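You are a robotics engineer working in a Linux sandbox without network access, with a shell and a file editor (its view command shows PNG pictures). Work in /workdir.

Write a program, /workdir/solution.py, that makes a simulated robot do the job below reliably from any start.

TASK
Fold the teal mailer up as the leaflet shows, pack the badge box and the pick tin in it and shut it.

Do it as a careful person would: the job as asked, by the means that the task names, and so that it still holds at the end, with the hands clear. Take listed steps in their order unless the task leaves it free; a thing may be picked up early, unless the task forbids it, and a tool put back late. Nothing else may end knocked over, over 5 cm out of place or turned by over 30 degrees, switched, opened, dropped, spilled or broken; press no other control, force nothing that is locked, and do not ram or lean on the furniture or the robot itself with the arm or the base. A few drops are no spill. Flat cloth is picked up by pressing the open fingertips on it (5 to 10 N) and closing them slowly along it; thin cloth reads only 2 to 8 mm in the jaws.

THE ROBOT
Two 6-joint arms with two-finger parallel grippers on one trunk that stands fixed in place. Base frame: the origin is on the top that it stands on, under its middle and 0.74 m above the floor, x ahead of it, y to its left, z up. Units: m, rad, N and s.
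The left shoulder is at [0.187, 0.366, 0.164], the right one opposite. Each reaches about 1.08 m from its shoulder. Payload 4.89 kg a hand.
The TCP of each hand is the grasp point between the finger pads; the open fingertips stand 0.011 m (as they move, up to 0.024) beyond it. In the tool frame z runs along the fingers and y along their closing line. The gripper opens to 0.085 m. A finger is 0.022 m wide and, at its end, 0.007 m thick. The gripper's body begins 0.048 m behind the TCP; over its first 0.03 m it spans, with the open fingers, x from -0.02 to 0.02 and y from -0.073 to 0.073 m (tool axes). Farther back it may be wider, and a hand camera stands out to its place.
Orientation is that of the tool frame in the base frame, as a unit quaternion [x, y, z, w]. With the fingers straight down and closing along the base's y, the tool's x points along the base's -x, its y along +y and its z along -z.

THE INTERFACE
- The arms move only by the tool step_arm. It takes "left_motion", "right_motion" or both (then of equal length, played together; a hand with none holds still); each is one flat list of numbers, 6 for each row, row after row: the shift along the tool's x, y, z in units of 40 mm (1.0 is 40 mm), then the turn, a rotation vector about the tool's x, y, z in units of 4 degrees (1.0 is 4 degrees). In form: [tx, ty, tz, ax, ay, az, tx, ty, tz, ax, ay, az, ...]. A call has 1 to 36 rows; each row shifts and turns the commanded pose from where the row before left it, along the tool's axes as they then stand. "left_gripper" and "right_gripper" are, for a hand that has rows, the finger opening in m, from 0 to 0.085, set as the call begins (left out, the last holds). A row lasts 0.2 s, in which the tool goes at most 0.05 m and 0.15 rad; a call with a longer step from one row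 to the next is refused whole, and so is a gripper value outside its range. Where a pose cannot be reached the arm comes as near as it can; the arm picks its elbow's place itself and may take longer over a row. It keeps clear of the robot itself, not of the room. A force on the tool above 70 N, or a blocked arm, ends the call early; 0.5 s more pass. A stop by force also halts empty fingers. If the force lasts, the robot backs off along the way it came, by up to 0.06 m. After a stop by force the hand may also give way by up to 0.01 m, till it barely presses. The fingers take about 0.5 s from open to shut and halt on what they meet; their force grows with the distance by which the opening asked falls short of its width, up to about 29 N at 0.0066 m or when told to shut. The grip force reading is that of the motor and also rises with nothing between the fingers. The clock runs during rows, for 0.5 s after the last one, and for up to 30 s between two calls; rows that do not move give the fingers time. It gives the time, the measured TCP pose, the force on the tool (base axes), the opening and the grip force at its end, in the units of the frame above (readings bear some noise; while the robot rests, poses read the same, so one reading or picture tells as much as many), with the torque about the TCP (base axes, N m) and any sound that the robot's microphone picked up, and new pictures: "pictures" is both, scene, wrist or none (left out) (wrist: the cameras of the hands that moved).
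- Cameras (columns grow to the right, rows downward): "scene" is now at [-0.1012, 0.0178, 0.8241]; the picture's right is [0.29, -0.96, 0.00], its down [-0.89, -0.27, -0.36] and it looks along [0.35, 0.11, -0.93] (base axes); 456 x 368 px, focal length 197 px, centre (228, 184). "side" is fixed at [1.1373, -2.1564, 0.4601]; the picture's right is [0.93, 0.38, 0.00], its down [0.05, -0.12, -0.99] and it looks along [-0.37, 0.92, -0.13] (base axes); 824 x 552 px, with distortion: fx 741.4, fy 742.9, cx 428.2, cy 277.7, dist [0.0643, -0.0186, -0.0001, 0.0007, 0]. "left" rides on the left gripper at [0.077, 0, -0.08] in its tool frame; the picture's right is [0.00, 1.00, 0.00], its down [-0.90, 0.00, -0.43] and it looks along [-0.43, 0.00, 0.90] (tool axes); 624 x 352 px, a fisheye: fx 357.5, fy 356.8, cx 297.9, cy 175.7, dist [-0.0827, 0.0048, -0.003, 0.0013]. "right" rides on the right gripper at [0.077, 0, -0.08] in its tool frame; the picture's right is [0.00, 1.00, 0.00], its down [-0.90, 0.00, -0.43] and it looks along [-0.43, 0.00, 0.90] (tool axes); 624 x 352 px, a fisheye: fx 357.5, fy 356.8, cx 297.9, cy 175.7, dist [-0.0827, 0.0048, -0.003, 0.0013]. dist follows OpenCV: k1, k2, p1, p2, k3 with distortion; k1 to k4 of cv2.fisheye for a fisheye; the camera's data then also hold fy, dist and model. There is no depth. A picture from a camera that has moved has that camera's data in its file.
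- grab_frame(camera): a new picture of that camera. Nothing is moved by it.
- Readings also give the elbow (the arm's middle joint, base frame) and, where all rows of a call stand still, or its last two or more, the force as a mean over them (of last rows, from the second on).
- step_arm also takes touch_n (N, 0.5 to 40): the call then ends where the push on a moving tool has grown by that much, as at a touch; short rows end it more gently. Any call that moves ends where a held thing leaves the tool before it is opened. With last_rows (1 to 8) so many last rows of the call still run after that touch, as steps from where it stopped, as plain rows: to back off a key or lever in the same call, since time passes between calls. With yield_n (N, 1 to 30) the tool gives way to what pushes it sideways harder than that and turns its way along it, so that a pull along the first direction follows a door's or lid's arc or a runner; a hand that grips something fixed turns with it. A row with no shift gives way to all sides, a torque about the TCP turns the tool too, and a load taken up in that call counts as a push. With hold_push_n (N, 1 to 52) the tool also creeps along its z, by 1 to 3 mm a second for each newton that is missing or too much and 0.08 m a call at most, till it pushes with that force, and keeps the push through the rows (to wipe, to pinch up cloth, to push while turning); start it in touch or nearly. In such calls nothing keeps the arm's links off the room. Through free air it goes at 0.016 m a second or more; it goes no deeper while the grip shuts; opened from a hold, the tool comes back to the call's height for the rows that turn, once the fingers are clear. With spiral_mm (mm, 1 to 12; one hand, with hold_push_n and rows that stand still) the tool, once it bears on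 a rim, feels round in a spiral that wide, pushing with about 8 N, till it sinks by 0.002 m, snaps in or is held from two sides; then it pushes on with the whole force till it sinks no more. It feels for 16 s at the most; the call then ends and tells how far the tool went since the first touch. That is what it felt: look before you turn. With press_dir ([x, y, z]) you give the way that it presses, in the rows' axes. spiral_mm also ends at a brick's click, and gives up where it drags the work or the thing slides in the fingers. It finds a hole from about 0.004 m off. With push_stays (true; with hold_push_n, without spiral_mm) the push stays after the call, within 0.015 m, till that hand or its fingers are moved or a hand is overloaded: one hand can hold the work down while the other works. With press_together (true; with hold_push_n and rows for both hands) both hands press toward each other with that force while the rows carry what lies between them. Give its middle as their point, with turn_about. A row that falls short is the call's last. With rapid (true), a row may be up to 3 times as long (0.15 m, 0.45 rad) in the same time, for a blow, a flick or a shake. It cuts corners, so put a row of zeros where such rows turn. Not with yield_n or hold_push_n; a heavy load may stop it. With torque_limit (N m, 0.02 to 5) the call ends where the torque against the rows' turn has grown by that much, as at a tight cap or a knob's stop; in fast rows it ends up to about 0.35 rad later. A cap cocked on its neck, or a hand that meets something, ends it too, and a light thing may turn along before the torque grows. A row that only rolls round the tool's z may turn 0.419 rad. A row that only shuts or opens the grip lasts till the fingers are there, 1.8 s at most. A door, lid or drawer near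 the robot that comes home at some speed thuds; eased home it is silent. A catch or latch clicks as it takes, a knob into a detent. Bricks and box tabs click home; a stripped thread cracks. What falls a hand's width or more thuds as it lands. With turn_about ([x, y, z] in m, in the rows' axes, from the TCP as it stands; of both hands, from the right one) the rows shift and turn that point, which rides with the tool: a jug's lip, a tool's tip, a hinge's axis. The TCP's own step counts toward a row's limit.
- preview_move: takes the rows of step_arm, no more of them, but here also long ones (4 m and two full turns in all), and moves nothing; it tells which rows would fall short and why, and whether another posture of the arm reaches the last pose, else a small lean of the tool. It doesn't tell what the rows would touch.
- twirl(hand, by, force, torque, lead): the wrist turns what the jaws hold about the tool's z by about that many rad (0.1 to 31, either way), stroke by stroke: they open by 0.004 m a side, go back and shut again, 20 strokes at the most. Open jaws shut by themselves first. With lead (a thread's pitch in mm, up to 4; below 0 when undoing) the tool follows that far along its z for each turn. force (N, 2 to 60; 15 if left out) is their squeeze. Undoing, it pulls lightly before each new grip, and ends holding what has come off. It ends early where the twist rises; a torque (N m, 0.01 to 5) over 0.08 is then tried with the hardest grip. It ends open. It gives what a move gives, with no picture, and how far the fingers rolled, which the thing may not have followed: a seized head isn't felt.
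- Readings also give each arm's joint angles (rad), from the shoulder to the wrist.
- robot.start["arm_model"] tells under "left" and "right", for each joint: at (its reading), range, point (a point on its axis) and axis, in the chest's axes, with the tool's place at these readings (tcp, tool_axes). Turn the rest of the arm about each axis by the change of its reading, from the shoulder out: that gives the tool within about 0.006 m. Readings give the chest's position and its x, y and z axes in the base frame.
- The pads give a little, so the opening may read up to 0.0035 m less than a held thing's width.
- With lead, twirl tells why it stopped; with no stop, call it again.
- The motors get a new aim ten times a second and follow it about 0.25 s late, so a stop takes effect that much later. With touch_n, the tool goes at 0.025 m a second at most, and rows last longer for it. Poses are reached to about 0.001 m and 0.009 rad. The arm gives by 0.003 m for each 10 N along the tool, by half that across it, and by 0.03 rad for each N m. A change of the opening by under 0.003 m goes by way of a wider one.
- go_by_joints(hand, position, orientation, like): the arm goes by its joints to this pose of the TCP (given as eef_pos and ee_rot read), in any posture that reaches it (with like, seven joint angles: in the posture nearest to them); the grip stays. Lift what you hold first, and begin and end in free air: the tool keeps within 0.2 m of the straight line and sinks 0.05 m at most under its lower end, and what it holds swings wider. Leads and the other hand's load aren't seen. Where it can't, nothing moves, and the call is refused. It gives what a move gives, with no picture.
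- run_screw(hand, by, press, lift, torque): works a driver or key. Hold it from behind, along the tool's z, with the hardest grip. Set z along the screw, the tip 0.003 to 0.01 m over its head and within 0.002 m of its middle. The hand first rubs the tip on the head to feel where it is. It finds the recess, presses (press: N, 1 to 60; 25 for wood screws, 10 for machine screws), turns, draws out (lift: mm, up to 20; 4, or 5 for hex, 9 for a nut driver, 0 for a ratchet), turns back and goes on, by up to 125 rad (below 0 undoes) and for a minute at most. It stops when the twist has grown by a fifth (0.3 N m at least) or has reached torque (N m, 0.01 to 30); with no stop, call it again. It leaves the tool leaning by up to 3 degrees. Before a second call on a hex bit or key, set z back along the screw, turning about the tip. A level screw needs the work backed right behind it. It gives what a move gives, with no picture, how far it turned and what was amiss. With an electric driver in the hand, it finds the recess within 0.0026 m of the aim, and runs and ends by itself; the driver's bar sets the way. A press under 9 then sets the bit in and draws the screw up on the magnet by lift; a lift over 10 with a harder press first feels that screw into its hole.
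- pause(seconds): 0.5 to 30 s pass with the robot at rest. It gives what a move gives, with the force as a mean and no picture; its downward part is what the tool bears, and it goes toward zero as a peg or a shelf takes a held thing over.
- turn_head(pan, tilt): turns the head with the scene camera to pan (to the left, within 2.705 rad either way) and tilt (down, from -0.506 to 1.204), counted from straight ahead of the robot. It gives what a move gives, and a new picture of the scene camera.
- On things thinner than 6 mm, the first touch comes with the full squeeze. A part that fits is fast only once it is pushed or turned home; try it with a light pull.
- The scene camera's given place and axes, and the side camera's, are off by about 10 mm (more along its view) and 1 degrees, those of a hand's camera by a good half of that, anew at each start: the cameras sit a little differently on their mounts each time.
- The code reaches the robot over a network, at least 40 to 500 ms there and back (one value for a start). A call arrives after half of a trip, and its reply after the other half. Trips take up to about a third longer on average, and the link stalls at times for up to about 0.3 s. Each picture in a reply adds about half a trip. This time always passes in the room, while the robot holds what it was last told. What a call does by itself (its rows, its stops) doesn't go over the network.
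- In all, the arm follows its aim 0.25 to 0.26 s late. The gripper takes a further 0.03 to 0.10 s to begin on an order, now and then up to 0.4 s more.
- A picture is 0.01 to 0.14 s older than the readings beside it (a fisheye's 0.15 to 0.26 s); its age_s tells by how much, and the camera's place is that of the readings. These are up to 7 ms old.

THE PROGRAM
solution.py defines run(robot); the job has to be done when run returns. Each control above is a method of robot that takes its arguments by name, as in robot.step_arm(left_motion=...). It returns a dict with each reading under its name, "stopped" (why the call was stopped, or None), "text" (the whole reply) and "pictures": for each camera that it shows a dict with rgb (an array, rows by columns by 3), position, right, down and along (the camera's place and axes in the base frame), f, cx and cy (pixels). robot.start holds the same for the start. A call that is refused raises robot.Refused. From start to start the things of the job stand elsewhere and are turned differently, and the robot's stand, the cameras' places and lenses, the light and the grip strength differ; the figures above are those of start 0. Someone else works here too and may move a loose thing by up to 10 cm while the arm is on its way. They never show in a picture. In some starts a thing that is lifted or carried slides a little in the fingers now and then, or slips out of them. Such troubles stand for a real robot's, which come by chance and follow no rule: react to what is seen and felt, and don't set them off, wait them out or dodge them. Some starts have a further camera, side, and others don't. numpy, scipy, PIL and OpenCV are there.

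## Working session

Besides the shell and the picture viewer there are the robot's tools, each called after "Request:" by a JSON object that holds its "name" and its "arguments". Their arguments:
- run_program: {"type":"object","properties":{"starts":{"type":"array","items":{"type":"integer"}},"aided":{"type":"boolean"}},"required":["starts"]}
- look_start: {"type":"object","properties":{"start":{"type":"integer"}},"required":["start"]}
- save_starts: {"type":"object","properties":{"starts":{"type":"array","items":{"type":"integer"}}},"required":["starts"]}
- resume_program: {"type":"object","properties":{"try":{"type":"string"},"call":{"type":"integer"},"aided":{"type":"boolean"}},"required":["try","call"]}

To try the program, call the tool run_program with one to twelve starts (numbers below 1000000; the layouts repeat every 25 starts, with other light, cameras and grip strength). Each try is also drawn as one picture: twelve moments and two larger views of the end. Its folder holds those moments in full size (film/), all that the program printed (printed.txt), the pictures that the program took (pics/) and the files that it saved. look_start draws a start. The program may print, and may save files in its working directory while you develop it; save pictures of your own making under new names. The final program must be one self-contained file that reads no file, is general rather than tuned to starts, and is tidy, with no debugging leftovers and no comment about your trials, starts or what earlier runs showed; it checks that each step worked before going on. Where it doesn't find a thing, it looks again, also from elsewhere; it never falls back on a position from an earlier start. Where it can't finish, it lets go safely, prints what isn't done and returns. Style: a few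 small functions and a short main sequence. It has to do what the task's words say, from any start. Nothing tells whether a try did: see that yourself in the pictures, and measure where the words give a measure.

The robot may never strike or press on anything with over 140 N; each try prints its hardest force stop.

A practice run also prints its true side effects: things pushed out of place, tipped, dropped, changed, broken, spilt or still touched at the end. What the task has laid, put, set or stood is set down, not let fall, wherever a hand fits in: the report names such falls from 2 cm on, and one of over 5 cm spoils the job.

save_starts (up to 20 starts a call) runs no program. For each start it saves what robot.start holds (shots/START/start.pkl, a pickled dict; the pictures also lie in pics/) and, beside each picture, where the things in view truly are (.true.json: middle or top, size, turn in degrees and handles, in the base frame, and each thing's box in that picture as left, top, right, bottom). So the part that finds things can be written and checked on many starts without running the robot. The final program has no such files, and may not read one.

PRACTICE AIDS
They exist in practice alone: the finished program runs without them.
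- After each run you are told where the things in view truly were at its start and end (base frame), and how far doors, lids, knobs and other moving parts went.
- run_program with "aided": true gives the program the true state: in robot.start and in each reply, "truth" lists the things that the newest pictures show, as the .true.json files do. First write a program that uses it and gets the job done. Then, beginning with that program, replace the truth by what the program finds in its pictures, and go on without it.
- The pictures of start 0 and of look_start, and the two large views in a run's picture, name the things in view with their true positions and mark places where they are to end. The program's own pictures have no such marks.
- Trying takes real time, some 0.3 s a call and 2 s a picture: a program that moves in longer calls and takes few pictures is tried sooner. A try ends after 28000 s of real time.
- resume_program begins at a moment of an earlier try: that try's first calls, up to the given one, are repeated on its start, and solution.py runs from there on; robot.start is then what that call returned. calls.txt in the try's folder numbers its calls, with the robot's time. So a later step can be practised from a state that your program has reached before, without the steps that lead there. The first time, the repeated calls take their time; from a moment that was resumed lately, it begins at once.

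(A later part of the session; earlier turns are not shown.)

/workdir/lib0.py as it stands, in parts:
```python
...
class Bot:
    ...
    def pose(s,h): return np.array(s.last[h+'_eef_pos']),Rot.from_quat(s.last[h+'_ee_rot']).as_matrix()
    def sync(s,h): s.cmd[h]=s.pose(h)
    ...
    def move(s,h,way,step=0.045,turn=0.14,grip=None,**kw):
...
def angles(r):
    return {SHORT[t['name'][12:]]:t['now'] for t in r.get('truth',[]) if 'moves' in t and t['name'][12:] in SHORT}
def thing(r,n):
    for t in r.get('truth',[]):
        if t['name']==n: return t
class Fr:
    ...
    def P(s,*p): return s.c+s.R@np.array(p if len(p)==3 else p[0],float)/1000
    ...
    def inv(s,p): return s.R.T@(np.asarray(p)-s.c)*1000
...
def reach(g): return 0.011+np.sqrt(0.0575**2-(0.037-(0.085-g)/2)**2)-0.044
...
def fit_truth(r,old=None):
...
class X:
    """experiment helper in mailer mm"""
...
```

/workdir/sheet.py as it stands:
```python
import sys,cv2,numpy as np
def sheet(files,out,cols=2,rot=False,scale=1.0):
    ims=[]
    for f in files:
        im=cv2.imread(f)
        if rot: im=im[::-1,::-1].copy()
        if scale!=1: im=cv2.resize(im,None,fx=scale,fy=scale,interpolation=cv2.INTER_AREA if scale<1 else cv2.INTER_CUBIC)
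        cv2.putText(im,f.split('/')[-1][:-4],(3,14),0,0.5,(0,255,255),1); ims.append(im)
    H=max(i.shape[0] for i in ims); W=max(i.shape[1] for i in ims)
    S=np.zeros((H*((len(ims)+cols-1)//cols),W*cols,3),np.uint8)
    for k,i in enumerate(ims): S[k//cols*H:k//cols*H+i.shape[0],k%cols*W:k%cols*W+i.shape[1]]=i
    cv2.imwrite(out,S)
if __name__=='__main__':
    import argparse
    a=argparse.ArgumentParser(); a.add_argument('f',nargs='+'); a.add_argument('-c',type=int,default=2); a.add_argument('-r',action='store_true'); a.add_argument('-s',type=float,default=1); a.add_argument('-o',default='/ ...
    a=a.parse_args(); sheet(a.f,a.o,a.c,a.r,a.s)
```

View /workdir/start0/pics/000_scene.png

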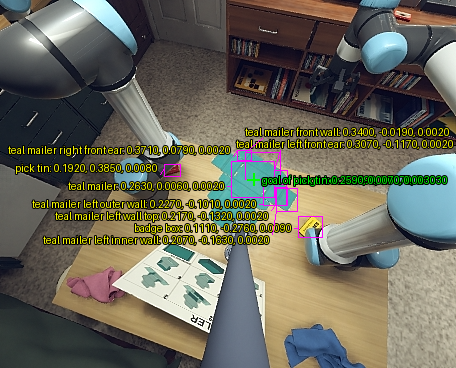

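```bash
cd /workdir; ls tmp | head -50; ls runs/018_start4; cat runs/018_start4/calls.txt | tail -5; python3 -c "
import pickle,json
s=pickle.load(open('shots/4/start.pkl','rb'))
print(s.keys())
print(json.dumps(s['arm_model'])[:3000])
"; ls shots/4 shots/4/pics
```

```text
corr4.npy
flat.npy
flat.png
s.png
scenes0.png
scenes1.png
scenes2.png
calls.txt
film
film.png
pics
printed.txt
solution.py
89 176.3 s step_arm
90 177.9 s step_arm
91 179.6 s step_arm
92 182.0 s step_arm
93 182.1 s grab_frame
dict_keys(['stopped', 'text', 'time_s', 'left_eef_pos', 'left_ee_rot', 'left_force', 'left_torque', 'left_finger_gap', 'left_gripper_force', 'left_joint angles', 'left_elbow', 'right_eef_pos', 'right_ee_rot', 'right_force', 'right_torque', 'right_finger_gap', 'right_gripper_force', 'right_joint angles', 'right_elbow', 'chest position', 'chest axes', 'head pan, tilt', 'pictures', 'arm_model'])
{"left": {"at": [-0.08063, 0.06877, 0.0, 1.51547, 1.58458, 1.57045, -0.08046], "range": [[-2.96706, 2.96706], [-1.65806, 1.95477], [0.0, 0.0], [0.03491, 2.86234], [-1.15192, 4.76475], [-2.96706, 2.96706], [-3.05433, 3.05433]], "point": [[0.06, 0.42, 0.0], [0.0711, 0.2824, 0.0], [0.0711, 0.2824, 0.0], [0.0897, 0.4154, 0.424], [0.4804, 0.447, 0.4188], [0.4906, 0.3204, 0.4188], [0.5903, 0.3284, 0.3188]], "axis": [[0.0, 0.0, -1.0], [-0.0806, 0.9967, 0.0], [0.0, 0.0, 0.0], [-0.0806, 0.9967, 0.0], [0.0806, -0.9967, 0.0], [0.9967, 0.0806, 0.0003], [-0.0003, 0.0004, 1.0]], "slides": [false, false, false, false, false, false, false], "tcp": [0.5904, 0.3284, 0.1767], "tool_axes": [[-1.0, -0.0002, -0.0003], [-0.0002, 1.0, -0.0004], [0.0003, -0.0004, -1.0]]}, "right": {"at": [0.04468, 0.17471, 0.0, 1.62961, 1.8045, 1.5708, 0.04468], "range": [[-2.96706, 2.96706], [-1.65806, 1.95477], [0.0, 0.0], [0.03491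, 2.86234], [-1.15192, 4.76475], [-2.96706, 2.96706], [-3.05433, 3.05433]], "point": [[0.06, -0.42, 0.0], [0.0538, -0.2821, 0.0], [0.0538, -0.2821, 0.0], [0.1335, -0.4097, 0.4186], [0.5145, -0.3927, 0.3279], [0.5088, -0.2658, 0.3279], [0.6087, -0.2613, 0.2279]], "axis": [[0.0, 0.0, 1.0], [-0.0447, 0.999, 0.0], [0.0, 0.0, 0.0], [-0.0447, 0.999, 0.0], [0.0447, -0.999, 0.0], [-0.999, -0.0447, -0.0002], [0.0002, 0.0001, -1.0]], "slides": [false, false, false, false, false, false, false], "tcp": [0.6087, -0.2613, 0.0858], "tool_axes": [[-1.0, 0.0, -0.0002], [0.0, 1.0, 0.0001], [0.0002, 0.0001, -1.0]]}}
shots/4:
pics
start.pkl

shots/4/pics:
000_left.json
000_left.png
000_left.true.json
000_right.json
000_right.png
000_right.true.json
000_scene.json
000_scene.png
000_scene.true.json
000_side.json
000_side.png
000_side.true.json
```

View /workdir/tmp/flat.png

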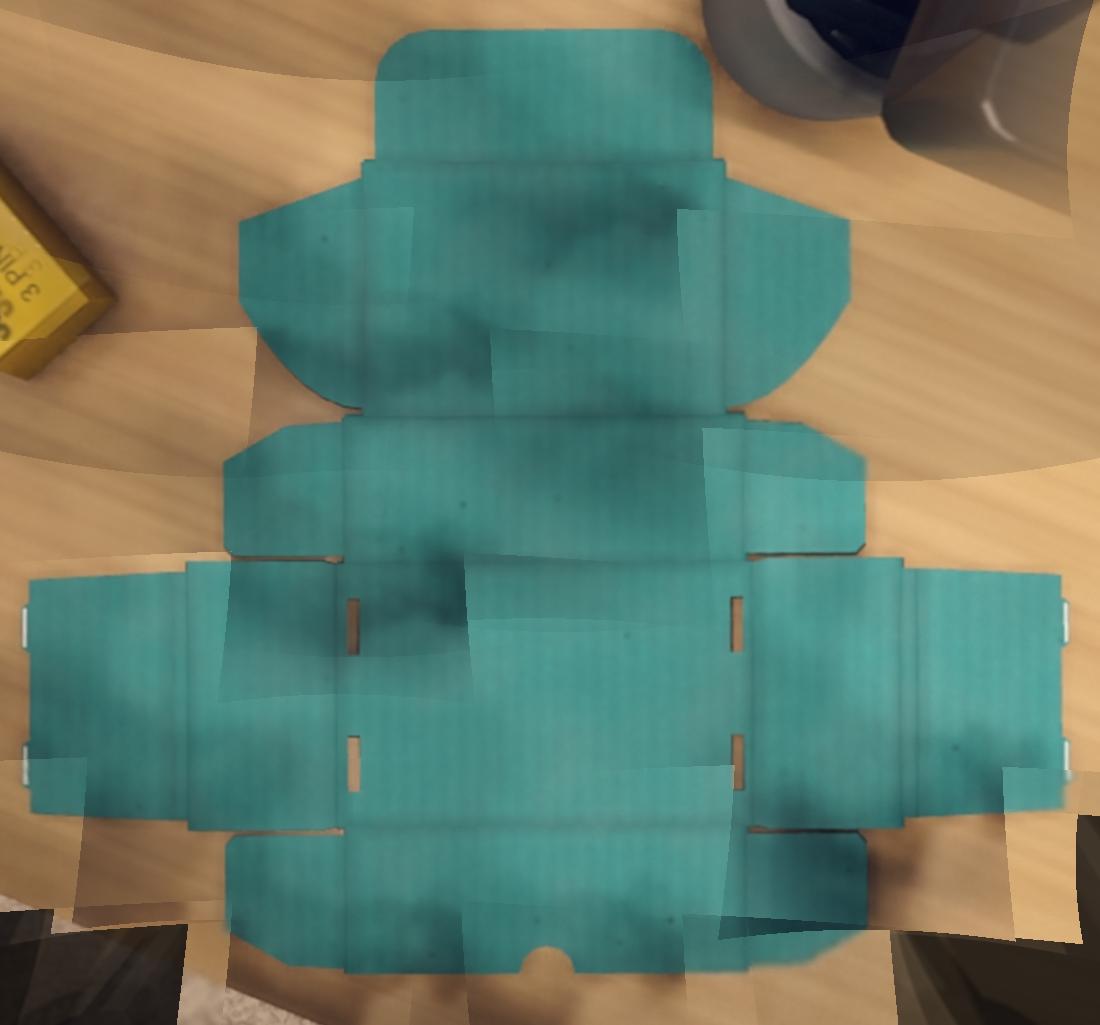

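```bash
cd /workdir; cat tops.py; python3 - <<'E'
import json,glob
for s in range(25):
    T={}
    for f in glob.glob(f'shots/{s}/pics/*.true.json'):
        d=json.load(open(f))
        d=d if isinstance(d,list) else d.get('things',d)
        for t in d: T[t['name']]=t
    o=f'{s:2d} '
    for n in('teal mailer','badge box','pick tin'):
        t=T.get(n); o+=f"{n[:5]} ({t['centre'][0]:.3f},{t['centre'][1]:.3f}) {t['yaw']:4.0f}  " if t else f'{n[:5]} -                    '
    o+=' '.join(f"{n[:10]}({t['centre'][0]:.2f},{t['centre'][1]:.2f})" for n,t in T.items() if not n.startswith('teal') and n not in('badge box','pick tin') and 'centre' in t and not n.startswith('goal'))
    print(o, 'side' if glob.glob(f'shots/{s}/pics/*side.png') else '')
E
```

```text
exec(open('/workdir/lib0.py').read())
import pickle
k=260
xs=np.arange(0.8,-0.25,-1/k); ys=np.arange(0.65,-0.65,-1/k)
G=np.stack(np.broadcast_arrays(xs[:,None],ys[None,:],0.0),-1)
ims=[]
for i in range(25):
    p=pickle.load(open(f'shots/{i}/start.pkl','rb'))['pictures']['scene']
    uv=project(p,G).astype(np.float32); im=cv2.remap(p['rgb'],uv[...,0],uv[...,1],cv2.INTER_LINEAR)
    im=(255*(im/255.)**0.7).astype(np.uint8)
    for x,y,r in[(0,0,0.05),(0.06,0.42,0.075),(0.06,-0.42,0.075),(0.3,0,0.005)]:
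        cv2.circle(im,(int((0.65-y)*k),int((0.8-x)*k)),int(r*k)+1,(255,0,255),1)
    cv2.putText(im,str(i),(3,16),0,0.6,(255,255,0),2); ims.append(im)
cv2.imwrite('tmp/s.png',np.vstack([np.hstack(ims[r*5:r*5+5]) for r in range(5)])[...,::-1])
 0 teal  (0.263,0.006)   72  badge (0.111,-0.276)  151  pick  (0.192,0.385)  -56   side
 1 teal  (0.214,0.048)  105  badge (0.108,-0.251)   53  pick  (0.208,0.393)   -4   side
 2 teal  (0.337,0.056)   78  badge (0.228,-0.350)  106  pick  (0.235,0.315)   58   side
 3 teal  (0.221,0.157)   71  badge (0.151,-0.234) -153  pick  (0.210,0.399) -170   side
 4 teal  (0.301,0.001)  112  badge (0.221,-0.269) -117  pick  (0.378,0.355)  -39   side
 5 teal  (0.269,0.132)  125  badge (0.173,-0.259)  168  pick  (0.264,0.398)  -71   side
 6 teal  (0.266,0.124)   79  badge (0.267,-0.244) -136  pick  (0.204,0.389)  -61   side
 7 teal  (0.260,-0.001)   97  badge (0.138,-0.275) -149  pick  (0.171,0.342)   -4   side
 8 teal  (0.282,0.072)  101  badge (0.181,-0.293)  105  pick  (0.253,0.346)   60   side
 9 teal  (0.165,-0.057)   65  badge (0.203,-0.327)    0  pick  (0.180,0.351)   78   side
10 teal  (0.193,-0.048)   66  badge (0.216,-0.325)  -43  pick  (0.086,0.295)  -57   side
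11 teal  (0.058,-0.150)  -83  badge (0.173,0.270)  -43  pick  (0.253,-0.602)  -99  leaflet(0.55,-0.15) blue dish (0.59,0.28) side
12 teal  (0.234,-0.022)   96  badge (0.133,-0.303)   33  pick  (0.177,0.366) -170   side
13 teal  (0.240,-0.003)   72  badge (0.128,-0.264) -136  pick  (0.158,0.272)   39   side
14 teal  (0.295,-0.065)  111  badge (0.276,-0.401)    9  pick  (0.171,0.260)   -1   side
15 teal  (0.203,-0.005)   89  badge (0.196,-0.377)   11  pick  (0.226,0.362) -148   side
16 teal  (0.255,-0.002)   92  badge (0.157,-0.269)  -92  pick  (0.263,0.460)   27   side
17 teal  (0.173,-0.079)  118  badge (0.200,-0.362)   32  pick  (0.116,0.282) -173   side
18 teal  (0.111,-0.192) -118  badge (0.196,0.214)   76  pick  (0.258,-0.559)   63  leaflet(0.56,-0.18) side
19 teal  (0.465,-0.003)   73  badge (0.287,-0.214)  129  pick  (0.616,0.456)  -43   side
20 teal  (0.369,-0.093)   24  badge (0.153,-0.244)  -86  pick  (0.486,0.129)   45   side
21 teal  (0.263,0.097)   81  badge (0.156,-0.273) -163  pick  (0.289,0.423)   90   side
22 teal  (0.242,0.042)   91  badge (0.165,-0.224)  -70  pick  (0.298,0.350)  -11   side
23 teal  (0.240,0.068)   68  badge (0.103,-0.245)   69  pick  (0.203,0.373)  104   side
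24 teal  (0.194,0.071)  125  badge (0.151,-0.262) -165  pick  (0.283,0.316)  -57   side
```

```bash
cd /workdir; python3 tops.py; python3 -c "
import cv2; print(cv2.imread('tmp/s.png').shape)"
```

```text
(1365, 1690, 3)
```

View /workdir/tmp/s.png

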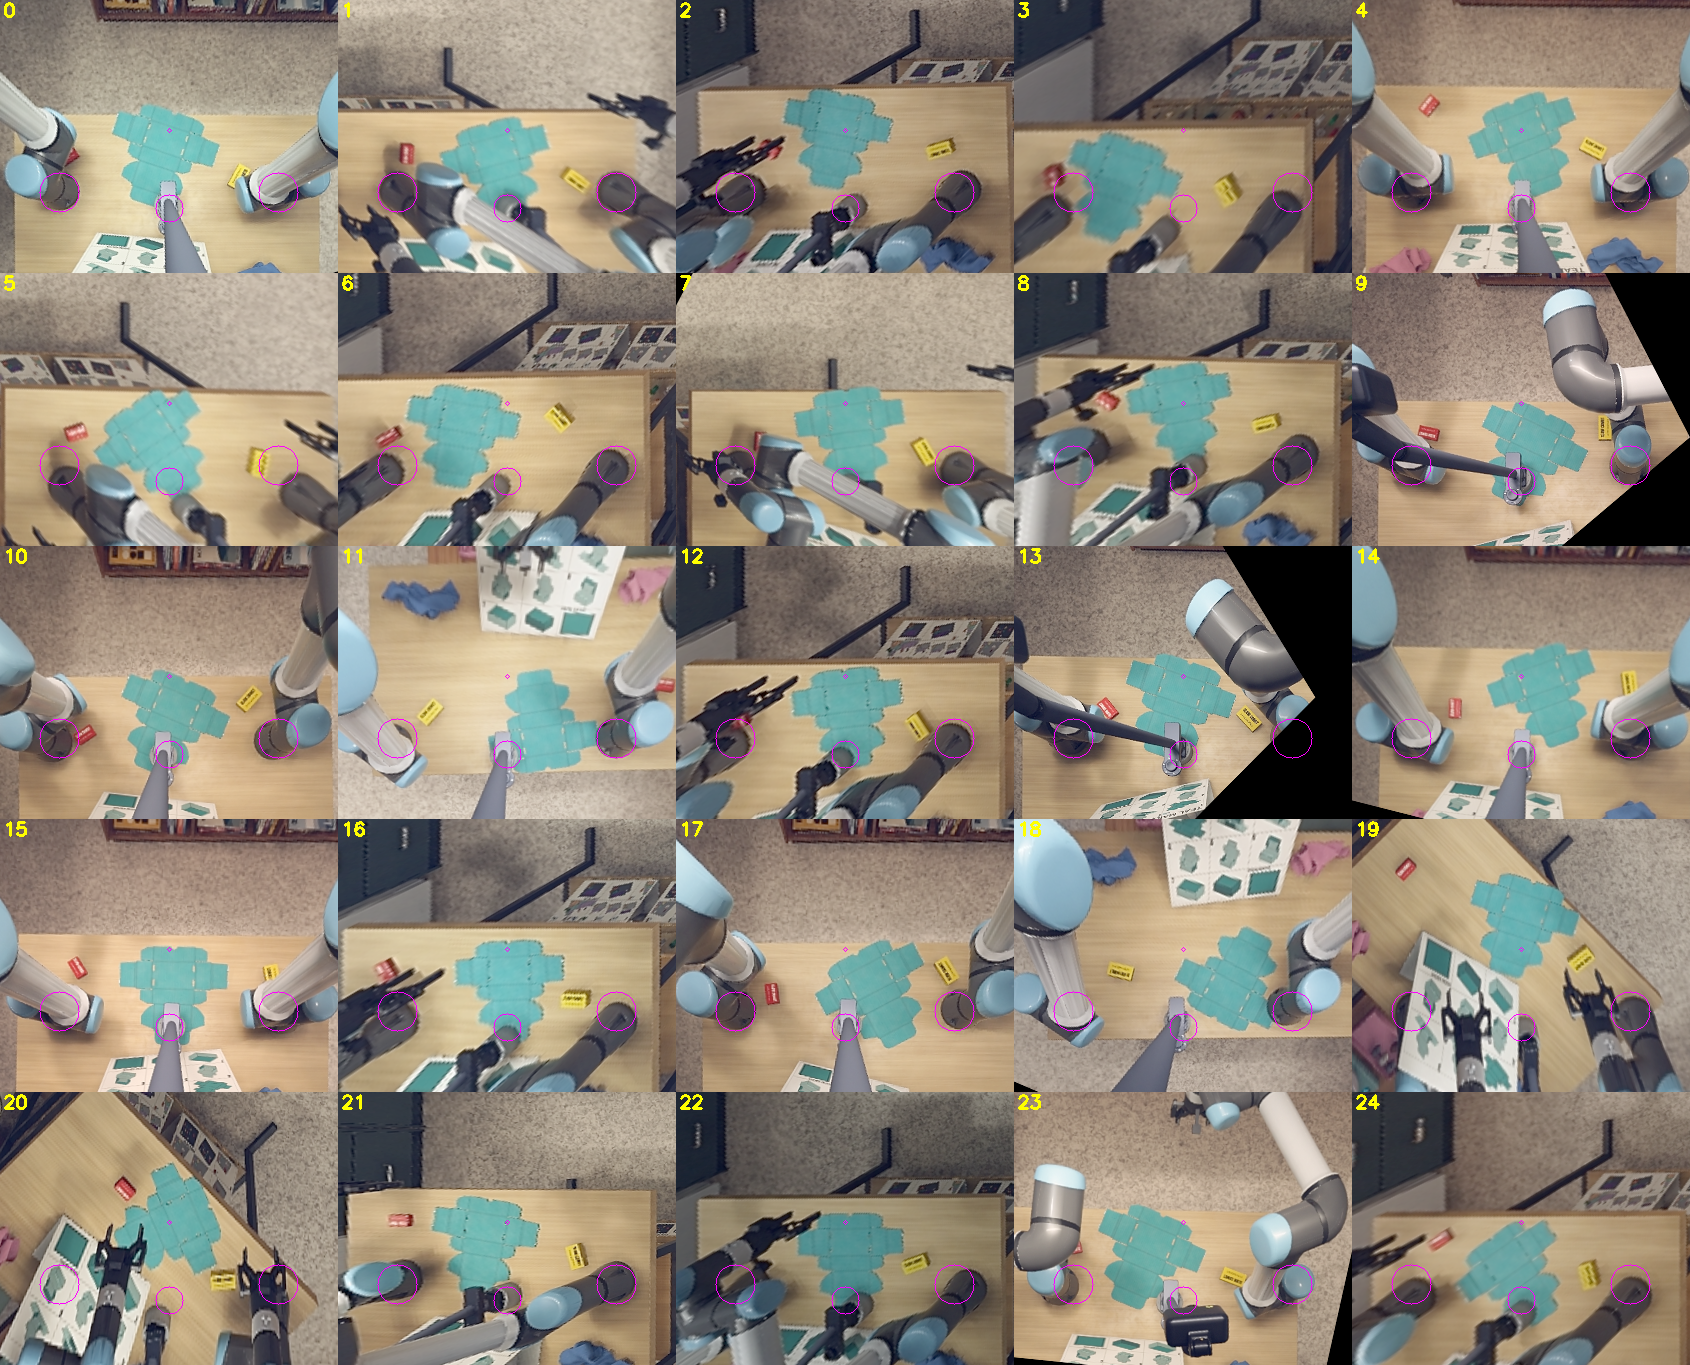

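```bash
cd /workdir; python3 - <<'E'
import json,glob
d=json.load(open('shots/4/pics/000_scene.true.json'))
d=d if isinstance(d,list) else d.get('things',d)
for t in d:
    if t['name'] in('teal mailer','teal mailer lid','teal mailer tuck flap','teal mailer back wall','teal mailer left wall top','teal mailer left inner wall','badge box','pick tin') or 'goal' in t['name']: print(json.dumps(t))
print([t['name'] for t in d])
E
ls runs/004_start11/pics runs/002_start1 pics
```

```text
{"name": "teal mailer", "centre": [0.301, 0.001, 0.002], "size": [0.166, 0.105, 0.003], "yaw": 112.0, "tilt": 0, "foot_top_z": [0.0, 0.003], "box": [237, 159, 275, 182]}
{"name": "badge box", "centre": [0.221, -0.269, 0.009], "size": [0.092, 0.05, 0.017], "yaw": -117.0, "tilt": 0, "foot_top_z": [0.0, 0.017], "box": [300, 190, 325, 213]}
{"name": "pick tin", "centre": [0.378, 0.355, 0.008], "size": [0.075, 0.046, 0.016], "yaw": -39.0, "tilt": 0, "foot_top_z": [0.0, 0.016], "box": [182, 131, 199, 146]}
{"name": "teal mailer left inner wall", "centre": [0.369, -0.163, 0.002], "handles": [[0.377, -0.183, 0.002]], "moves": "turns", "axis": [-0.92, -0.38, 0.0], "pivot": [0.358, -0.136, 0.002], "now": 0.0, "shut_open": [90.0, 0.0], "box": [285, 158, 301, 177]}
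{"name": "teal mailer left wall top", "centre": [0.357, -0.133, 0.002], "moves": "turns", "axis": [-0.92, -0.38, 0.0], "pivot": [0.355, -0.13, 0.002], "now": 0.0, "shut_open": [90.0, 0.0]}
['teal mailer', 'badge box', 'teal mailer inside', 'pick tin', 'teal mailer left inner wall', 'teal mailer left front ear', 'teal mailer left wall top', 'teal mailer left outer wall', 'teal mailer left back ear', 'teal mailer front wall']
pics:

runs/002_start1:
pics

runs/004_start11/pics:
000_left.json
000_left.png
000_right.json
000_right.png
000_scene.json
000_scene.png
000_side.json
000_side.png
003_left.json
003_left.png
006_left.json
006_left.png
008_left.json
008_left.png
010_left.json
010_left.png
013_left.json
013_left.png
015_left.json
015_left.png
017_left.json
017_left.png
```

```bash
cd /workdir; python3 sheet.py -c 2 runs/004_start11/pics/006_left.png runs/004_start11/pics/008_left.png runs/004_start11/pics/010_left.png runs/004_start11/pics/013_left.png; python3 - <<'E'
import json,glob
T={}
for f in glob.glob('shots/*/pics/*.true.json'):
    d=json.load(open(f)); d=d if isinstance(d,list) else d.get('things',d)
    for t in d: T[t['name']]=t
for n,t in T.items():
    if 'moves' in t: print(n,t['shut_open'],t.get('handles') is not None)
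    else: print(json.dumps(t))
E
```

```text
{"name": "teal mailer", "centre": [0.214, 0.048, 0.002], "size": [0.166, 0.105, 0.003], "yaw": 105.0, "tilt": 0, "foot_top_z": [0.0, 0.003]}
{"name": "badge box", "centre": [0.108, -0.251, 0.009], "size": [0.092, 0.05, 0.017], "yaw": 53.0, "tilt": 0, "foot_top_z": [0.0, 0.017]}
{"name": "teal mailer inside", "top": [0.21, 0.047, 0.003], "size": [0.122, 0.078], "yaw": 105.0}
{"name": "pick tin", "centre": [0.208, 0.393, 0.008], "size": [0.075, 0.046, 0.016], "yaw": -4.0, "tilt": 0, "foot_top_z": [0.0, 0.016], "box": [-4, 91, 37, 156]}
teal mailer front wall [90.0, 0.0] False
teal mailer left front ear [90.0, 0.0] True
teal mailer right front ear [90.0, 0.0] True
teal mailer left outer wall [90.0, 0.0] False
teal mailer left wall top [90.0, 0.0] False
teal mailer left inner wall [90.0, 0.0] True
teal mailer right outer wall [90.0, 0.0] False
teal mailer left back ear [90.0, 0.0] True
teal mailer right inner wall [90.0, 0.0] True
teal mailer right wall top [90.0, 0.0] False
teal mailer back wall [90.0, 0.0] False
teal mailer right back ear [90.0, 0.0] True
{"name": "leaflet", "centre": [0.563, -0.179, 0.133], "size": [0.42, 0.193, 0.265], "yaw": -83.0, "tilt": 0, "foot_top_z": [0.0, 0.265], "box": [-46, 31, 564, 354]}
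teal mailer tuck flap [90.0, 0.0] True
teal mailer lid [90.0, 0.0] False
teal mailer left lid wing [90.0, 0.0] True
teal mailer right lid wing [90.0, 0.0] True
{"name": "blue dish towel", "centre": [0.586, 0.285, 0.019], "corners": [[0.66, 0.175, 0.001], [0.644, 0.411, 0.003], [0.606, 0.443, 0.001], [0.564, 0.168, 0.003]], "top_z": 0.056, "box": [480, 152, 617, 262]}
```

View /workdir/tmp/s.png

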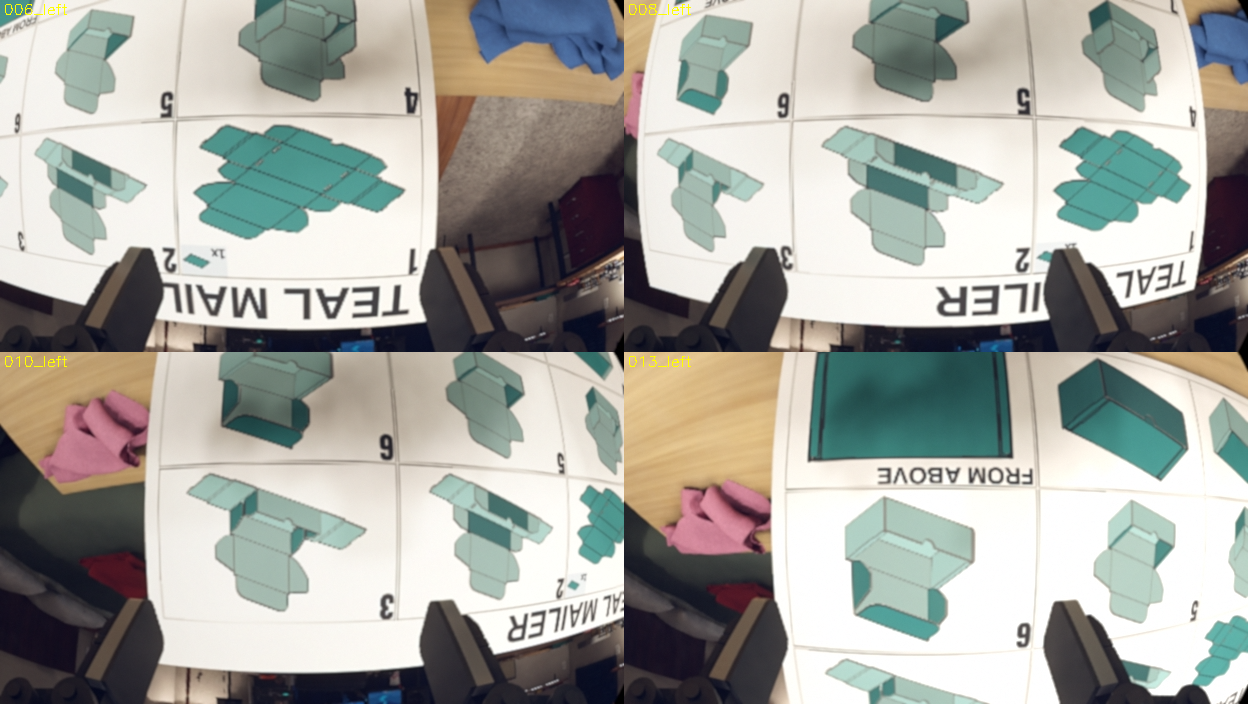

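```bash
cd /workdir; cat > kin.py <<'E'
import numpy as np
from scipy.spatial.transform import Rotation
UP = np.array([0.0, 0.0, 1.0])
def unit(v):
    v = np.asarray(v, float)
    return v / np.linalg.norm(v, axis=-1, keepdims=True)
def dot(a, b):
    return (a * b).sum(-1)
class Arm:
    def __init__(self, model, chest):
        p = np.array(model["point"]) + chest
        axis = np.array(model["axis"])
        self.base = p[0]
        self.flip = np.array([1.0, axis[0][2], 1.0])
        across = unit(axis[1]) * self.flip[1]
        flat = lambda v: np.linalg.norm(v - across * (v @ across))
        self.upper, self.fore = flat(p[3] - p[1]), flat(p[4] - p[3])
        self.offset = (p[5] - p[0]) @ across
        self.link = (p[6] - p[5]) @ unit(axis[5]) * -self.flip[1]
        self.tool = (model["tcp"] + chest - p[5]) @ np.array(model["tool_axes"])[2]
        self.range = np.array(model["range"])[[0, 1, 3, 4, 5, 6]]
    def joints(self, p, R):
        x, z = R[..., 0] * self.flip, R[..., 2] * self.flip
        w = (p - self.base) * self.flip - self.tool * z
        with np.errstate(invalid="ignore"):
            pan = np.arctan2(w[..., 1], w[..., 0]) - np.arcsin(self.offset / np.hypot(w[..., 0], w[..., 1]))
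            f = np.stack([np.cos(pan), np.sin(pan), 0 * pan], -1)
            n = np.cross(UP, f)
            u = unit(np.cross(z, n))
            a, b = dot(w - self.link * u, f), (w - self.link * u)[..., 2]
            elbow = np.arccos((a * a + b * b - self.upper ** 2 - self.fore ** 2) / (2 * self.upper * self.fore))
        lift = np.arctan2(a, b) - np.arctan2(self.fore * np.sin(elbow), self.upper + self.fore * np.cos(elbow))
        pitch = np.arctan2(-u[..., 2], dot(u, f))
        roll = np.arctan2(-dot(x, np.cross(z, u)), -dot(x, u))
        return np.stack([pan, lift, elbow, lift + elbow - pitch, np.arccos(dot(z, n)), roll], -1)
    def chain(self, q):
        c = lambda a: np.cos(a)[..., None]
        s = lambda a: np.sin(a)[..., None]
        pan, lift, elbow, wrist, swing, roll = np.moveaxis(q, -1, 0)
        f = np.stack([np.cos(pan), np.sin(pan), 0 * pan], -1)
        n = np.cross(UP, f)
        pitch = lift + elbow - wrist
        u = f * c(pitch) - UP * s(pitch)
        z = -(f * s(pitch) + UP * c(pitch)) * s(swing) + n * c(swing)
        x = -u * c(roll) - np.cross(z, u) * s(roll)
        e = self.upper * (f * s(lift) + UP * c(lift))
        w1 = e + self.fore * (f * s(lift + elbow) + UP * c(lift + elbow))
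        w2 = w1 + self.offset * n
        w3 = w2 + self.link * u
        pts = np.stack([0 * n, self.offset * n, e + self.offset * n, e, w1, w2, w3, w3 + self.tool * z], -2)
        x, z = x * self.flip, z * self.flip
        return self.base + pts * self.flip, np.stack([x, np.cross(z, x), z], -1)
E
python3 - <<'E'
exec(open('/workdir/kin.py').read())
import pickle
np.set_printoptions(precision=3,suppress=True)
for st in(4,0,19):
  s=pickle.load(open(f'shots/{st}/start.pkl','rb'))
  for h in('left','right'):
    A=Arm(s['arm_model'][h],np.array(s['chest position']))
    p=np.array(s[h+'_eef_pos']);R=Rotation.from_quat(s[h+'_ee_rot']).as_matrix()
    q=A.joints(p,R); P,Q=A.chain(q)
    print(h,A.base,np.array([A.upper,A.fore,A.offset,A.link,A.tool]),q,np.array(s[h+'_joint angles']),np.abs(P[-1]-p).max().round(5),np.abs(Q-R).max().round(5),P[2],s[h+'_elbow'])
E
cat runs/018_start4/printed.txt | tail -32 | cut -c1-150 | head -12
```

```text
left [0.06  0.42  0.164] [0.425 0.392 0.134 0.1   0.242] [-0.08   0.069  1.515  1.584  1.571 -0.08 ] [-0.08   0.068  0.     1.515  1.585  1.571 -0.08 ] 0.0 0.0 [0.1   0.289 0.588] [0.0896, 0.4148, 0.5903]
right [ 0.06  -0.42   0.164] [0.425 0.392 0.134 0.1   0.242] [0.045 0.175 1.629 1.805 1.571 0.045] [0.045 0.175 0.    1.63  1.805 1.571 0.045] 0.0 0.0 [ 0.128 -0.283  0.583] [0.1314, -0.4082, 0.5836]
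left [0.06  0.42  0.164] [0.425 0.392 0.134 0.1   0.242] [-1.166  0.059  1.605  1.664  1.571 -1.166] [-1.166  0.059  0.     1.606  1.665  1.571 -1.166] 0.0 0.0 [0.193 0.39  0.588] [0.0764, 0.4374, 0.5916]
right [ 0.06  -0.42   0.164] [0.425 0.392 0.134 0.1   0.242] [0.248 0.09  1.621 1.711 1.571 0.248] [0.248 0.091 0.    1.62  1.71  1.571 0.248] 0.0 0.0 [ 0.064 -0.281  0.587] [0.0993, -0.4048, 0.5869]
left [0.06  0.42  0.164] [0.425 0.392 0.134 0.1   0.242] [ 0.069 -0.088  1.813  1.724  1.571  0.069] [ 0.068 -0.089  0.     1.813  1.724  1.571  0.068] 0.0 0.0 [0.013 0.289 0.587] [0.0202, 0.4144, 0.5894]
right [ 0.06  -0.42   0.164] [0.425 0.392 0.134 0.1   0.242] [0.332 0.187 1.561 1.748 1.571 0.332] [0.332 0.187 0.    1.56  1.747 1.571 0.333] 0.0 0.0 [ 0.091 -0.267  0.582] [0.134, -0.3867, 0.5824]
[ 0.2974 -0.0016  0.    ] [-0.3304  0.9438  0.    ]
start r (-116 -104 32) g40 F(-2.5 -2.7 9.1) F=79 eLF=-24 eRF=-36 (-0 -0 2)109/0 
e0 r (-116 -89 26) g38 F(0.1 0.1 -0.2) F=89 eLF=-2 eRF=-36 (-0 -0 2)109/0 
e45 r (-117 -63 27) g38 F(-1.3 -0.3 -0.1) F=90 eLF=37 eRF=-36 (-0 -0 2)109/0 
e90 r (-92 -44 27) g38 F(-0.8 -0.4 0.0) F=91 eLF=90 eRF=-36 (-0 -0 2)109/0 
e125 r (-72 -43 27) g38 F(-1.9 0.4 1.3) F=89 eLF=126 eRF=-36 (-0 -0 2)109/0 
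g28 r (-46 -43 26) g28 F(-0.1 0.6 0.5) F=87 eLF=150 eRF=-36 (-0 -0 2)109/0 
g18 r (-46 -47 26) g18 F(0.5 -0.1 0.4) F=87 eLF=162 eRF=-36 (-0 -0 2)109/0 
g10 r (-46 -51 26) g10 F(1.2 2.1 1.0) F=88 eLF=172 eRF=-36 (-0 -0 2)109/0 
g0 r (-45 -51 26) g9 F(1.5 5.8 1.6) F=89 eLF=172 eRF=-36 (1 -1 2)110/0 
off r (-41 -50 100) g12 F(-0.6 -0.6 0.2) F=85 eLF=98 eRF=-36 (-0 0 2)109/0 
down r (-177 -4 103) g60 F(-0.3 0.6 -0.6) F=85 eLF=98 eRF=-36 (-0 0 2)109/0 
```

```bash
cd /workdir; python3 - <<'E'
exec(open('/workdir/lib0.py').read())
exec(open('/workdir/kin.py').read())
import pickle
s=pickle.load(open(f'shots/4/start.pkl','rb'))
A=Arm(s['arm_model']['right'],np.array(s['chest position']))
x=X.__new__(X); x.M=Fr((0.2974,-0.0016),109.3)
R=x.R((-4,0),(1,0,0),(0,-1,0))
for P in[(-188,0,100),(-188,0,0),(-150,0,100)]:
    print(np.degrees(A.joints(x.M.P(P)-R[:,2]*0.018,R)))
R=x.R((0,0),(0,1,0),(-1,0,0)); print(np.degrees(A.joints(x.M.P((-40,-52,100))-R[:,2]*0.018,R)))
print(np.degrees(A.range))
E
```

```text
[ 15.4749  -9.1507 133.9657 124.5477  86.0089 176.1656]
[ 15.4749   5.2267 141.4216 146.381   86.0089 176.1656]
[  21.5079   -7.0182  132.362   125.4981   86.003  -177.7867]
[ 37.3776   7.9271 117.0984 125.0255  90.     -71.9224]
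[[-170.      170.    ]
 [ -94.9998  112.0001]
 [   2.0002  164.    ]
 [ -66.0002  273.0001]
 [-170.      170.    ]
 [-175.0002  175.0002]]
```

```bash
cd /workdir; cat > dev.py <<'E'
# experiment helpers (aided)
exec(open('/workdir/lib0.py').read())
exec(open('/workdir/kin.py').read())
def tool(cam,lean=(0,0)):
    a=np.radians(cam); x=np.array([np.cos(a),np.sin(a),0]); R=np.column_stack([x,np.cross(-UP,x),-UP])
    return Rot.from_rotvec(np.radians([-lean[1],lean[0],0])).as_matrix()@R
def fv(v,k=0): return '('+' '.join(f'{x:.{k}f}' for x in v)+')'
class E(X):
    def __init__(s,robot,cam='scene'):
        import pickle
        s0=pickle.load(open('/workdir/shots/4/start.pkl','rb'))
        s.A={h:Arm(s0['arm_model'][h],np.array(s0['chest position'])) for h in('left','right')}
        X.__init__(s,robot,cam); s.prev={}
    def world(s,h,P,R,off=(0,0,0),g=None):
        Q=s.M.R@R; return s.M.P(P)-Q[:,2]*reach(s.G[h] if g is None else g/1000)-Q@np.array(off)/1000,Q
    def chk(s,h,p,Q):
        q=s.A[h].joints(p,Q); r=s.A[h].range
        if not((q>r[:,0]+0.03)&(q<r[:,1]-0.03)).all(): raise Exception(f'IK {h} {np.degrees(q)} {p}')
        return q
    def go(s,h,pts,R,g=None,off=(0,0,0),free=False,**kw):
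        if g is not None: s.G[h]=g/1000
        Rs=R if isinstance(R,list) else [R]*len(pts)
        offs=off if isinstance(off,list) else [off]*len(pts)
        way=[s.world(h,P,Q,o) for P,Q,o in zip(pts,Rs,offs)]
        for p,Q in way: s.chk(h,p,Q)
        r=s.b.move(h,way,grip=float(s.G[h]),**kw)
        if r['stopped'] and 'held thing' in r['stopped']: r=s.b.move(h,way,grip=float(s.G[h]),**kw)
        e=s.b.pose(h)[0]-s.b.cmd[h][0]
        if np.linalg.norm(e)>0.015: print('OFF',fv(s.M.R.T@e*1000),r['text'][:300]); raise Exception('fell short')
        if free and np.linalg.norm(e)>0.0015:
            s.b.sync(h); r=s.b.move(h,[way[-1]]*2,grip=float(s.G[h]))
        return r
    def up(s,h,z=0.2,g=None,back=0.0):
        p,R=s.b.cmd[h]; way=[]
        if g is not None: s.G[h]=g/1000
        if back: p=p-R[:,2]*back; way.append((p,R))
        way.append((np.array([p[0],p[1],max(z,p[2])]),R))
        r=s.b.move(h,way,grip=float(s.G[h]),step=0.03)
        if r['stopped']: s.b.move(h,way[-1:],grip=float(s.G[h]),step=0.03)
        s.b.sync(h)
    def fly(s,h,p,Q,g=None):
        if g is not None: s.G[h]=g/1000
        A=s.A[h]; q0=A.joints(*s.b.cmd[h]); q1=s.chk(h,p,Q)
        n=int(np.abs(q1-q0).max()/0.06)+2; P,R=A.chain(np.linspace(q0,q1,n)[1:])
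        keep=[]; lp,lR=s.b.cmd[h]
        for i in range(len(P)):
            j=min(i+1,len(P)-1)
            if i==len(P)-1 or np.linalg.norm(P[j,-1]-lp)>0.045 or Rot.from_matrix(lR.T@R[j]).magnitude()>0.14: lp,lR=P[i,-1],R[i]; keep.append((lp,lR))
        r=s.b.move(h,keep,grip=float(s.G[h]))
        e=s.b.pose(h)[0]-p
        if np.linalg.norm(e)>0.015: print('OFF',e,r['text'][:300]); raise Exception('fly fell short')
    def over(s,h,P,R,g=None,off=(0,0,0),z=170):
        if g is not None: s.G[h]=g/1000
        s.up(h,z/1000) if s.b.cmd[h][0][2]<z/1000-0.02 else 0
        s.fly(h,*s.world(h,(P[0],P[1],max(z,P[2])),R,off))
    def park(s,h):
        s.up(h,0.22); y=0.36 if h=='left' else -0.36
        s.fly(h,np.array([0.42,y,0.25]),tool(180))
    def still(s,h,n=3,**kw):
        s.b.last=s.r.step_arm(**{h+'_motion':[0.0]*6*n},**kw); return s.b.last
    def hold(s,h,P,R,g=40,n=30,z=170):
        s.over(h,P,R,g,z=z); lift=11*np.hypot(*R[:2,2])
        s.go(h,[(P[0],P[1],P[2]+lift+12),(P[0],P[1],P[2]+lift+2),(P[0],P[1],P[2]+lift+2)],R,step=0.03,free=True)
        s.still(h,6,hold_push_n=n,push_stays=True,press_dir=[float(v) for v in R.T@[0,0,-1]]); s.b.sync(h)
    def force(s,h): return s.M.R.T@s.b.last[h+'_force']
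    def at(s,h,off=(0,0,0)):
        p,R=s.b.pose(h); return s.M.inv(p+R[:,2]*reach(s.b.last[h+'_finger_gap'])+R@np.array(off)/1000)
    def show(s,tag,h='right',off=(0,0,0),all=False):
        r=s.b.last; m=thing(r,'teal mailer'); a=angles(r)
        ch={k:v for k,v in a.items() if abs(v-s.prev.get(k,0))>0.9 or (all and abs(v)>1)}; s.prev.update(ch)
        mv=s.M.inv(m['centre'])[:2] if m else np.zeros(2); dy=(m['yaw']-np.degrees(np.arctan2(s.M.R[1,0],s.M.R[0,0]))+180)%360-180 if m else 0
        print(tag,h[0],fv(s.at(h,off)),f"g{r[h+'_finger_gap']*1000:.0f}",'F'+fv(s.force(h),1),' '.join(f'{k}={v:.0f}' for k,v in sorted(ch.items())),(fv(mv)+f'{dy:.0f}/{m["tilt"]:.0f}') if m and (np.abs(mv).max()>1.2 or abs(dy)>1.2 or m['tilt']>0) else '',*[l[:80] for l in r['text'].split('\n') if 'click' in l or 'thud' in l])
    def snap(s,*cams):
        T={t['name']:t for t in s.b.last.get('truth',[])}
        for c in cams: T.update({t['name']:t for t in s.r.grab_frame(camera=c)['truth']})
        s.b.last=dict(s.b.last,truth=list(T.values()))
    def refit(s): s.M=fit_truth(s.b.last,s.M); print('M',fv(s.M.c[:2],4),round(np.degrees(np.arctan2(s.M.R[1,0],s.M.R[0,0])),1))
E
cat > solution.py <<'E'
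exec(open('/workdir/dev.py').read())
import time
def run(robot):
    x=E(robot); h='right'; t0=time.time()
    R=tool(180)
    for n,step,d in((5,0.004,(0,-20)),(15,0.004,(20,0)),(30,0.004,(0,-20)),(15,0.02,(-20,0)),(15,0.002,(0,20))):
        x.over(h,(0,0,3),R,70,z=60); x.snap('right'); x.refit()
        x.hold(h,(0,0,3),R,g=70,n=n,z=60); x.show('hold')
        k=int(20/(step*1000)); rows=[*(R.T@[*d,0])/k/40,0,0,0]*k
        x.b.last=robot.step_arm(right_motion=[float(v) for v in rows],hold_push_n=n); x.show(f'drag {n} {step} {d}'); x.b.sync(h)
        x.up(h,0.08); 
    for n in(10,25):
        x.snap('right'); x.refit()
        x.hold(h,(0,0,3),R,g=80,n=n,z=60)
        x.b.last=robot.step_arm(right_motion=[0,0,0,0,0,-0.5]*8,hold_push_n=n); x.show(f'turn {n}'); x.b.sync(h)
        x.up(h,0.08)
    # slot pinch
    x.snap('right'); x.refit()
    R=tool(180,(30,0)); off=(0,0,0)
    x.over(h,(0,0,3),R,48,z=60)
    c=np.array([-76.8,0,1.0])-R@[-11,0,0]
    x.go(h,[c+[0,0,15],c+[0,0,4],c+[0,0,4]],R,free=True,step=0.02); x.show('above slot',off=(-11,0,0))
    for dz in(2,1,0,-1): x.go(h,[c+[0,0,dz]]*2,R); x.show(f'dz{dz}',off=(-11,0,0))
    x.go(h,[c]*4,R,g=28); x.show('shut',off=(-11,0,0)); x.snap('right','side')
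    x.go(h,[c+[0,-25,0]],R,step=0.005); x.show('moveY',off=(-11,0,0))
    x.go(h,[c+[25,-25,0]],R,step=0.005); x.show('moveX',off=(-11,0,0))
    x.go(h,[c+[25,-25,0]],Rot.from_euler('z',10,degrees=True).as_matrix()@R,turn=0.03); x.show('turn',off=(-11,0,0))
    x.go(h,[c+[25,-25,0]]*3,Rot.from_euler('z',10,degrees=True).as_matrix()@R,g=48); x.up(h,0.1); x.snap('right'); x.refit()
    print(time.time()-t0,x.b.last['time_s'])
E
```

```text
(no output)
```

Request:
{"name": "run_program", "arguments": {"starts": [4], "aided": true}}

```text
start 4: the program ran to its end; ended at 85 s after 72 calls; force stops 1, the hardest at 70 N; side effects: none; picture: runs/019_start4/film.png
truly, at the start (base frame, m): teal mailer middle [0.301, 0.001, 0.002], turned 112.0 degrees; badge box middle [0.221, -0.269, 0.009], turned -117.0 degrees; teal mailer inside top [0.297, 0.0, 0.003], turned 112.0 degrees; pick tin middle [0.378, 0.355, 0.008], turned -39.0 degrees; teal mailer left inner wall middle [0.369, -0.163, 0.002], turned to 0.0 degrees (shut 90.0, open 0.0); teal mailer left front ear middle [0.415, -0.063, 0.002], turned to -0.0 degrees (shut 90.0, open 0.0); teal mailer left wall top middle [0.357, -0.133, 0.002], turned to 0.0 degrees (shut 90.0, open 0.0); teal mailer left outer wall middle [0.344, -0.103, 0.002], turned to -0.0 degrees (shut 90.0, open 0.0); teal mailer left back ear middle [0.266, -0.124, 0.002], turned to 0.0 degrees (shut 90.0, open 0.0); teal mailer front wall middle [0.377, 0.033, 0.002], turned to 0.0 degrees (shut 90.0, open 0.0)
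truly, at the end (base frame, m): teal mailer middle [0.308, 0.03, 0.002], turned 122.0 degrees; badge box middle [0.221, -0.269, 0.009], turned -117.0 degrees; teal mailer inside top [0.304, 0.028, 0.003], turned 122.0 degrees; pick tin middle [0.378, 0.355, 0.008], turned -39.0 degrees; teal mailer left outer wall middle [0.368, -0.066, 0.002], turned to 0.1 degrees (shut 90.0, open 0.0); teal mailer left wall top middle [0.385, -0.094, 0.002], turned to -0.0 degrees (shut 90.0, open 0.0); teal mailer left back ear middle [0.294, -0.1, 0.002], turned to 0.4 degrees (shut 90.0, open 0.0); teal mailer left front ear middle [0.431, -0.015, 0.002], turned to 0.4 degrees (shut 90.0, open 0.0); teal mailer left inner wall middle [0.402, -0.121, 0.002], turned to -0.0 degrees (shut 90.0, open 0.0); teal mailer back wall middle [0.238, -0.014, 0.002], turned to 0.0 degrees (shut 90.0, open 0.0); teal mailer front wall middle [0.377, 0.073, 0.002], turned to 0.4 degrees (shut 90.0, open 0.0); teal mailer left lid wing middle [0.219, -0.136, 0.002], turned to 0.2 degrees (shut 90.0, open 0.0); teal mailer lid middle [0.17, -0.057, 0.002], turned to 0.0 degrees (shut 90.0, open 0.0); teal mailer right outer wall middle [0.248, 0.125, 0.002], turned to 0.0 degrees (shut 90.0, open 0.0); teal mailer right back ear middle [0.185, 0.074, 0.002], turned to 0.1 degrees (shut 90.0, open 0.0); teal mailer right front ear middle [0.321, 0.16, 0.002], turned to 0.0 degrees (shut 90.0, open 0.0)
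truly, parts that move: teal mailer left inner wall turns from 90 (shut) to 0 (open) degrees: 0 at the start, 0 to 0 on the way, -0 at the end; teal mailer left front ear turns from 90 (shut) to 0 (open) degrees: -0 at the start, -0 to 0.4 on the way, 0.4 at the end; teal mailer left wall top turns from 90 (shut) to 0 (open) degrees: 0 at the start, 0 to 0 on the way, -0 at the end; teal mailer left outer wall turns from 90 (shut) to 0 (open) degrees: -0 at the start, -0 to 0.2 on the way, 0.1 at the end; teal mailer left back ear turns from 90 (shut) to 0 (open) degrees: 0 at the start, 0 to 0.5 on the way, 0.4 at the end; teal mailer front wall turns from 90 (shut) to 0 (open) degrees: 0 at the start, 0 to 0.5 on the way, 0.4 at the end; teal mailer back wall turns from 90 (shut) to 0 (open) degrees: -0 at the start, -0 to 0.1 on the way, 0 at the end; teal mailer right outer wall turns from 90 (shut) to 0 (open) degrees: -0 at the start, -0 to 0.3 on the way, 0 at the end
M (0.3012 0.0010) 112.4
hold r (-0 1 3) g70 F(-0.5 1.1 4.9)  
drag 5 0.004 (0, -20) r (0 -19 3) g70 F(-0.1 1.3 3.8)  (1 -8)-0/0
M (0.3078 0.0050) 112.4
hold r (0 -1 2) g72 F(1.5 0.2 13.2)  
drag 15 0.004 (20, 0) r (19 -1 1) g73 F(-5.0 1.0 12.2)  (11 -2)-0/0
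stopped stopped in row 3 (right hand): the held thing left the tool; the commanded pose is now the measured one
M (0.3048 0.0160) 112.4
hold r (-0 -3 2) g75 F(-4.6 3.6 29.5)  
drag 30 0.004 (0, -20) r (0 -9 2) g72 F(-0.9 -1.6 6.9)  (0 -2)1/0
M (0.3068 0.0170) 112.5
hold r (1 -1 2) g72 F(-1.7 2.0 15.6)  
drag 15 0.02 (-20, 0) r (-16 -1 2) g73 F(6.1 1.1 12.2)  (-12 -2)0/0
stopped stopped in row 3 (right hand): the held thing left the tool; the commanded pose is now the measured one
M (0.3132 0.0060) 112.4
hold r (1 -1 2) g72 F(-2.8 2.1 14.4)  
drag 15 0.002 (0, 20) r (1 16 2) g73 F(-2.0 -5.0 13.9)  (-0 8)-0/0
stopped stopped in row 2 (right hand): the held thing left the tool; the commanded pose is now the measured one
M (0.3056 0.0030) 112.3
turn 10 r (0 -1 2) g82 F(0.2 0.4 10.0)  
stopped stopped in row 3 (right hand): the held thing left the tool; the commanded pose is now the measured one
M (0.3058 0.0030) 112.5
turn 25 r (1 -2 0) g86 F(-0.7 3.5 21.2)  
stopped stopped in row 3 (right hand): the held thing left the tool; the commanded pose is now the measured one
M (0.3058 0.0030) 112.5
above slot r (-76 -1 4) g48 F(0.5 -0.1 -0.2)  
dz2 r (-76 -1 3) g48 F(0.2 -0.3 -0.2)  
dz1 r (-77 -1 2) g48 F(0.2 1.1 -0.5)  
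dz0 r (-77 -1 1) g48 F(-0.5 0.1 0.6)  
dz-1 r (-77 -1 1) g48 F(0.0 0.3 2.4)  
shut r (-77 -1 1) g32 F(-0.7 0.3 0.0)  
moveY r (-78 -25 1) g32 F(-0.6 2.8 3.4)  (-2 -24)0/0
moveX r (-51 -25 1) g32 F(1.1 0.5 0.8)  (24 -24)0/0
turn r (-52 -24 1) g32 F(1.0 0.6 1.1)  (23 -12)9/0
M (0.3076 0.0298) 122.0
119.22475457191467 84.6
```

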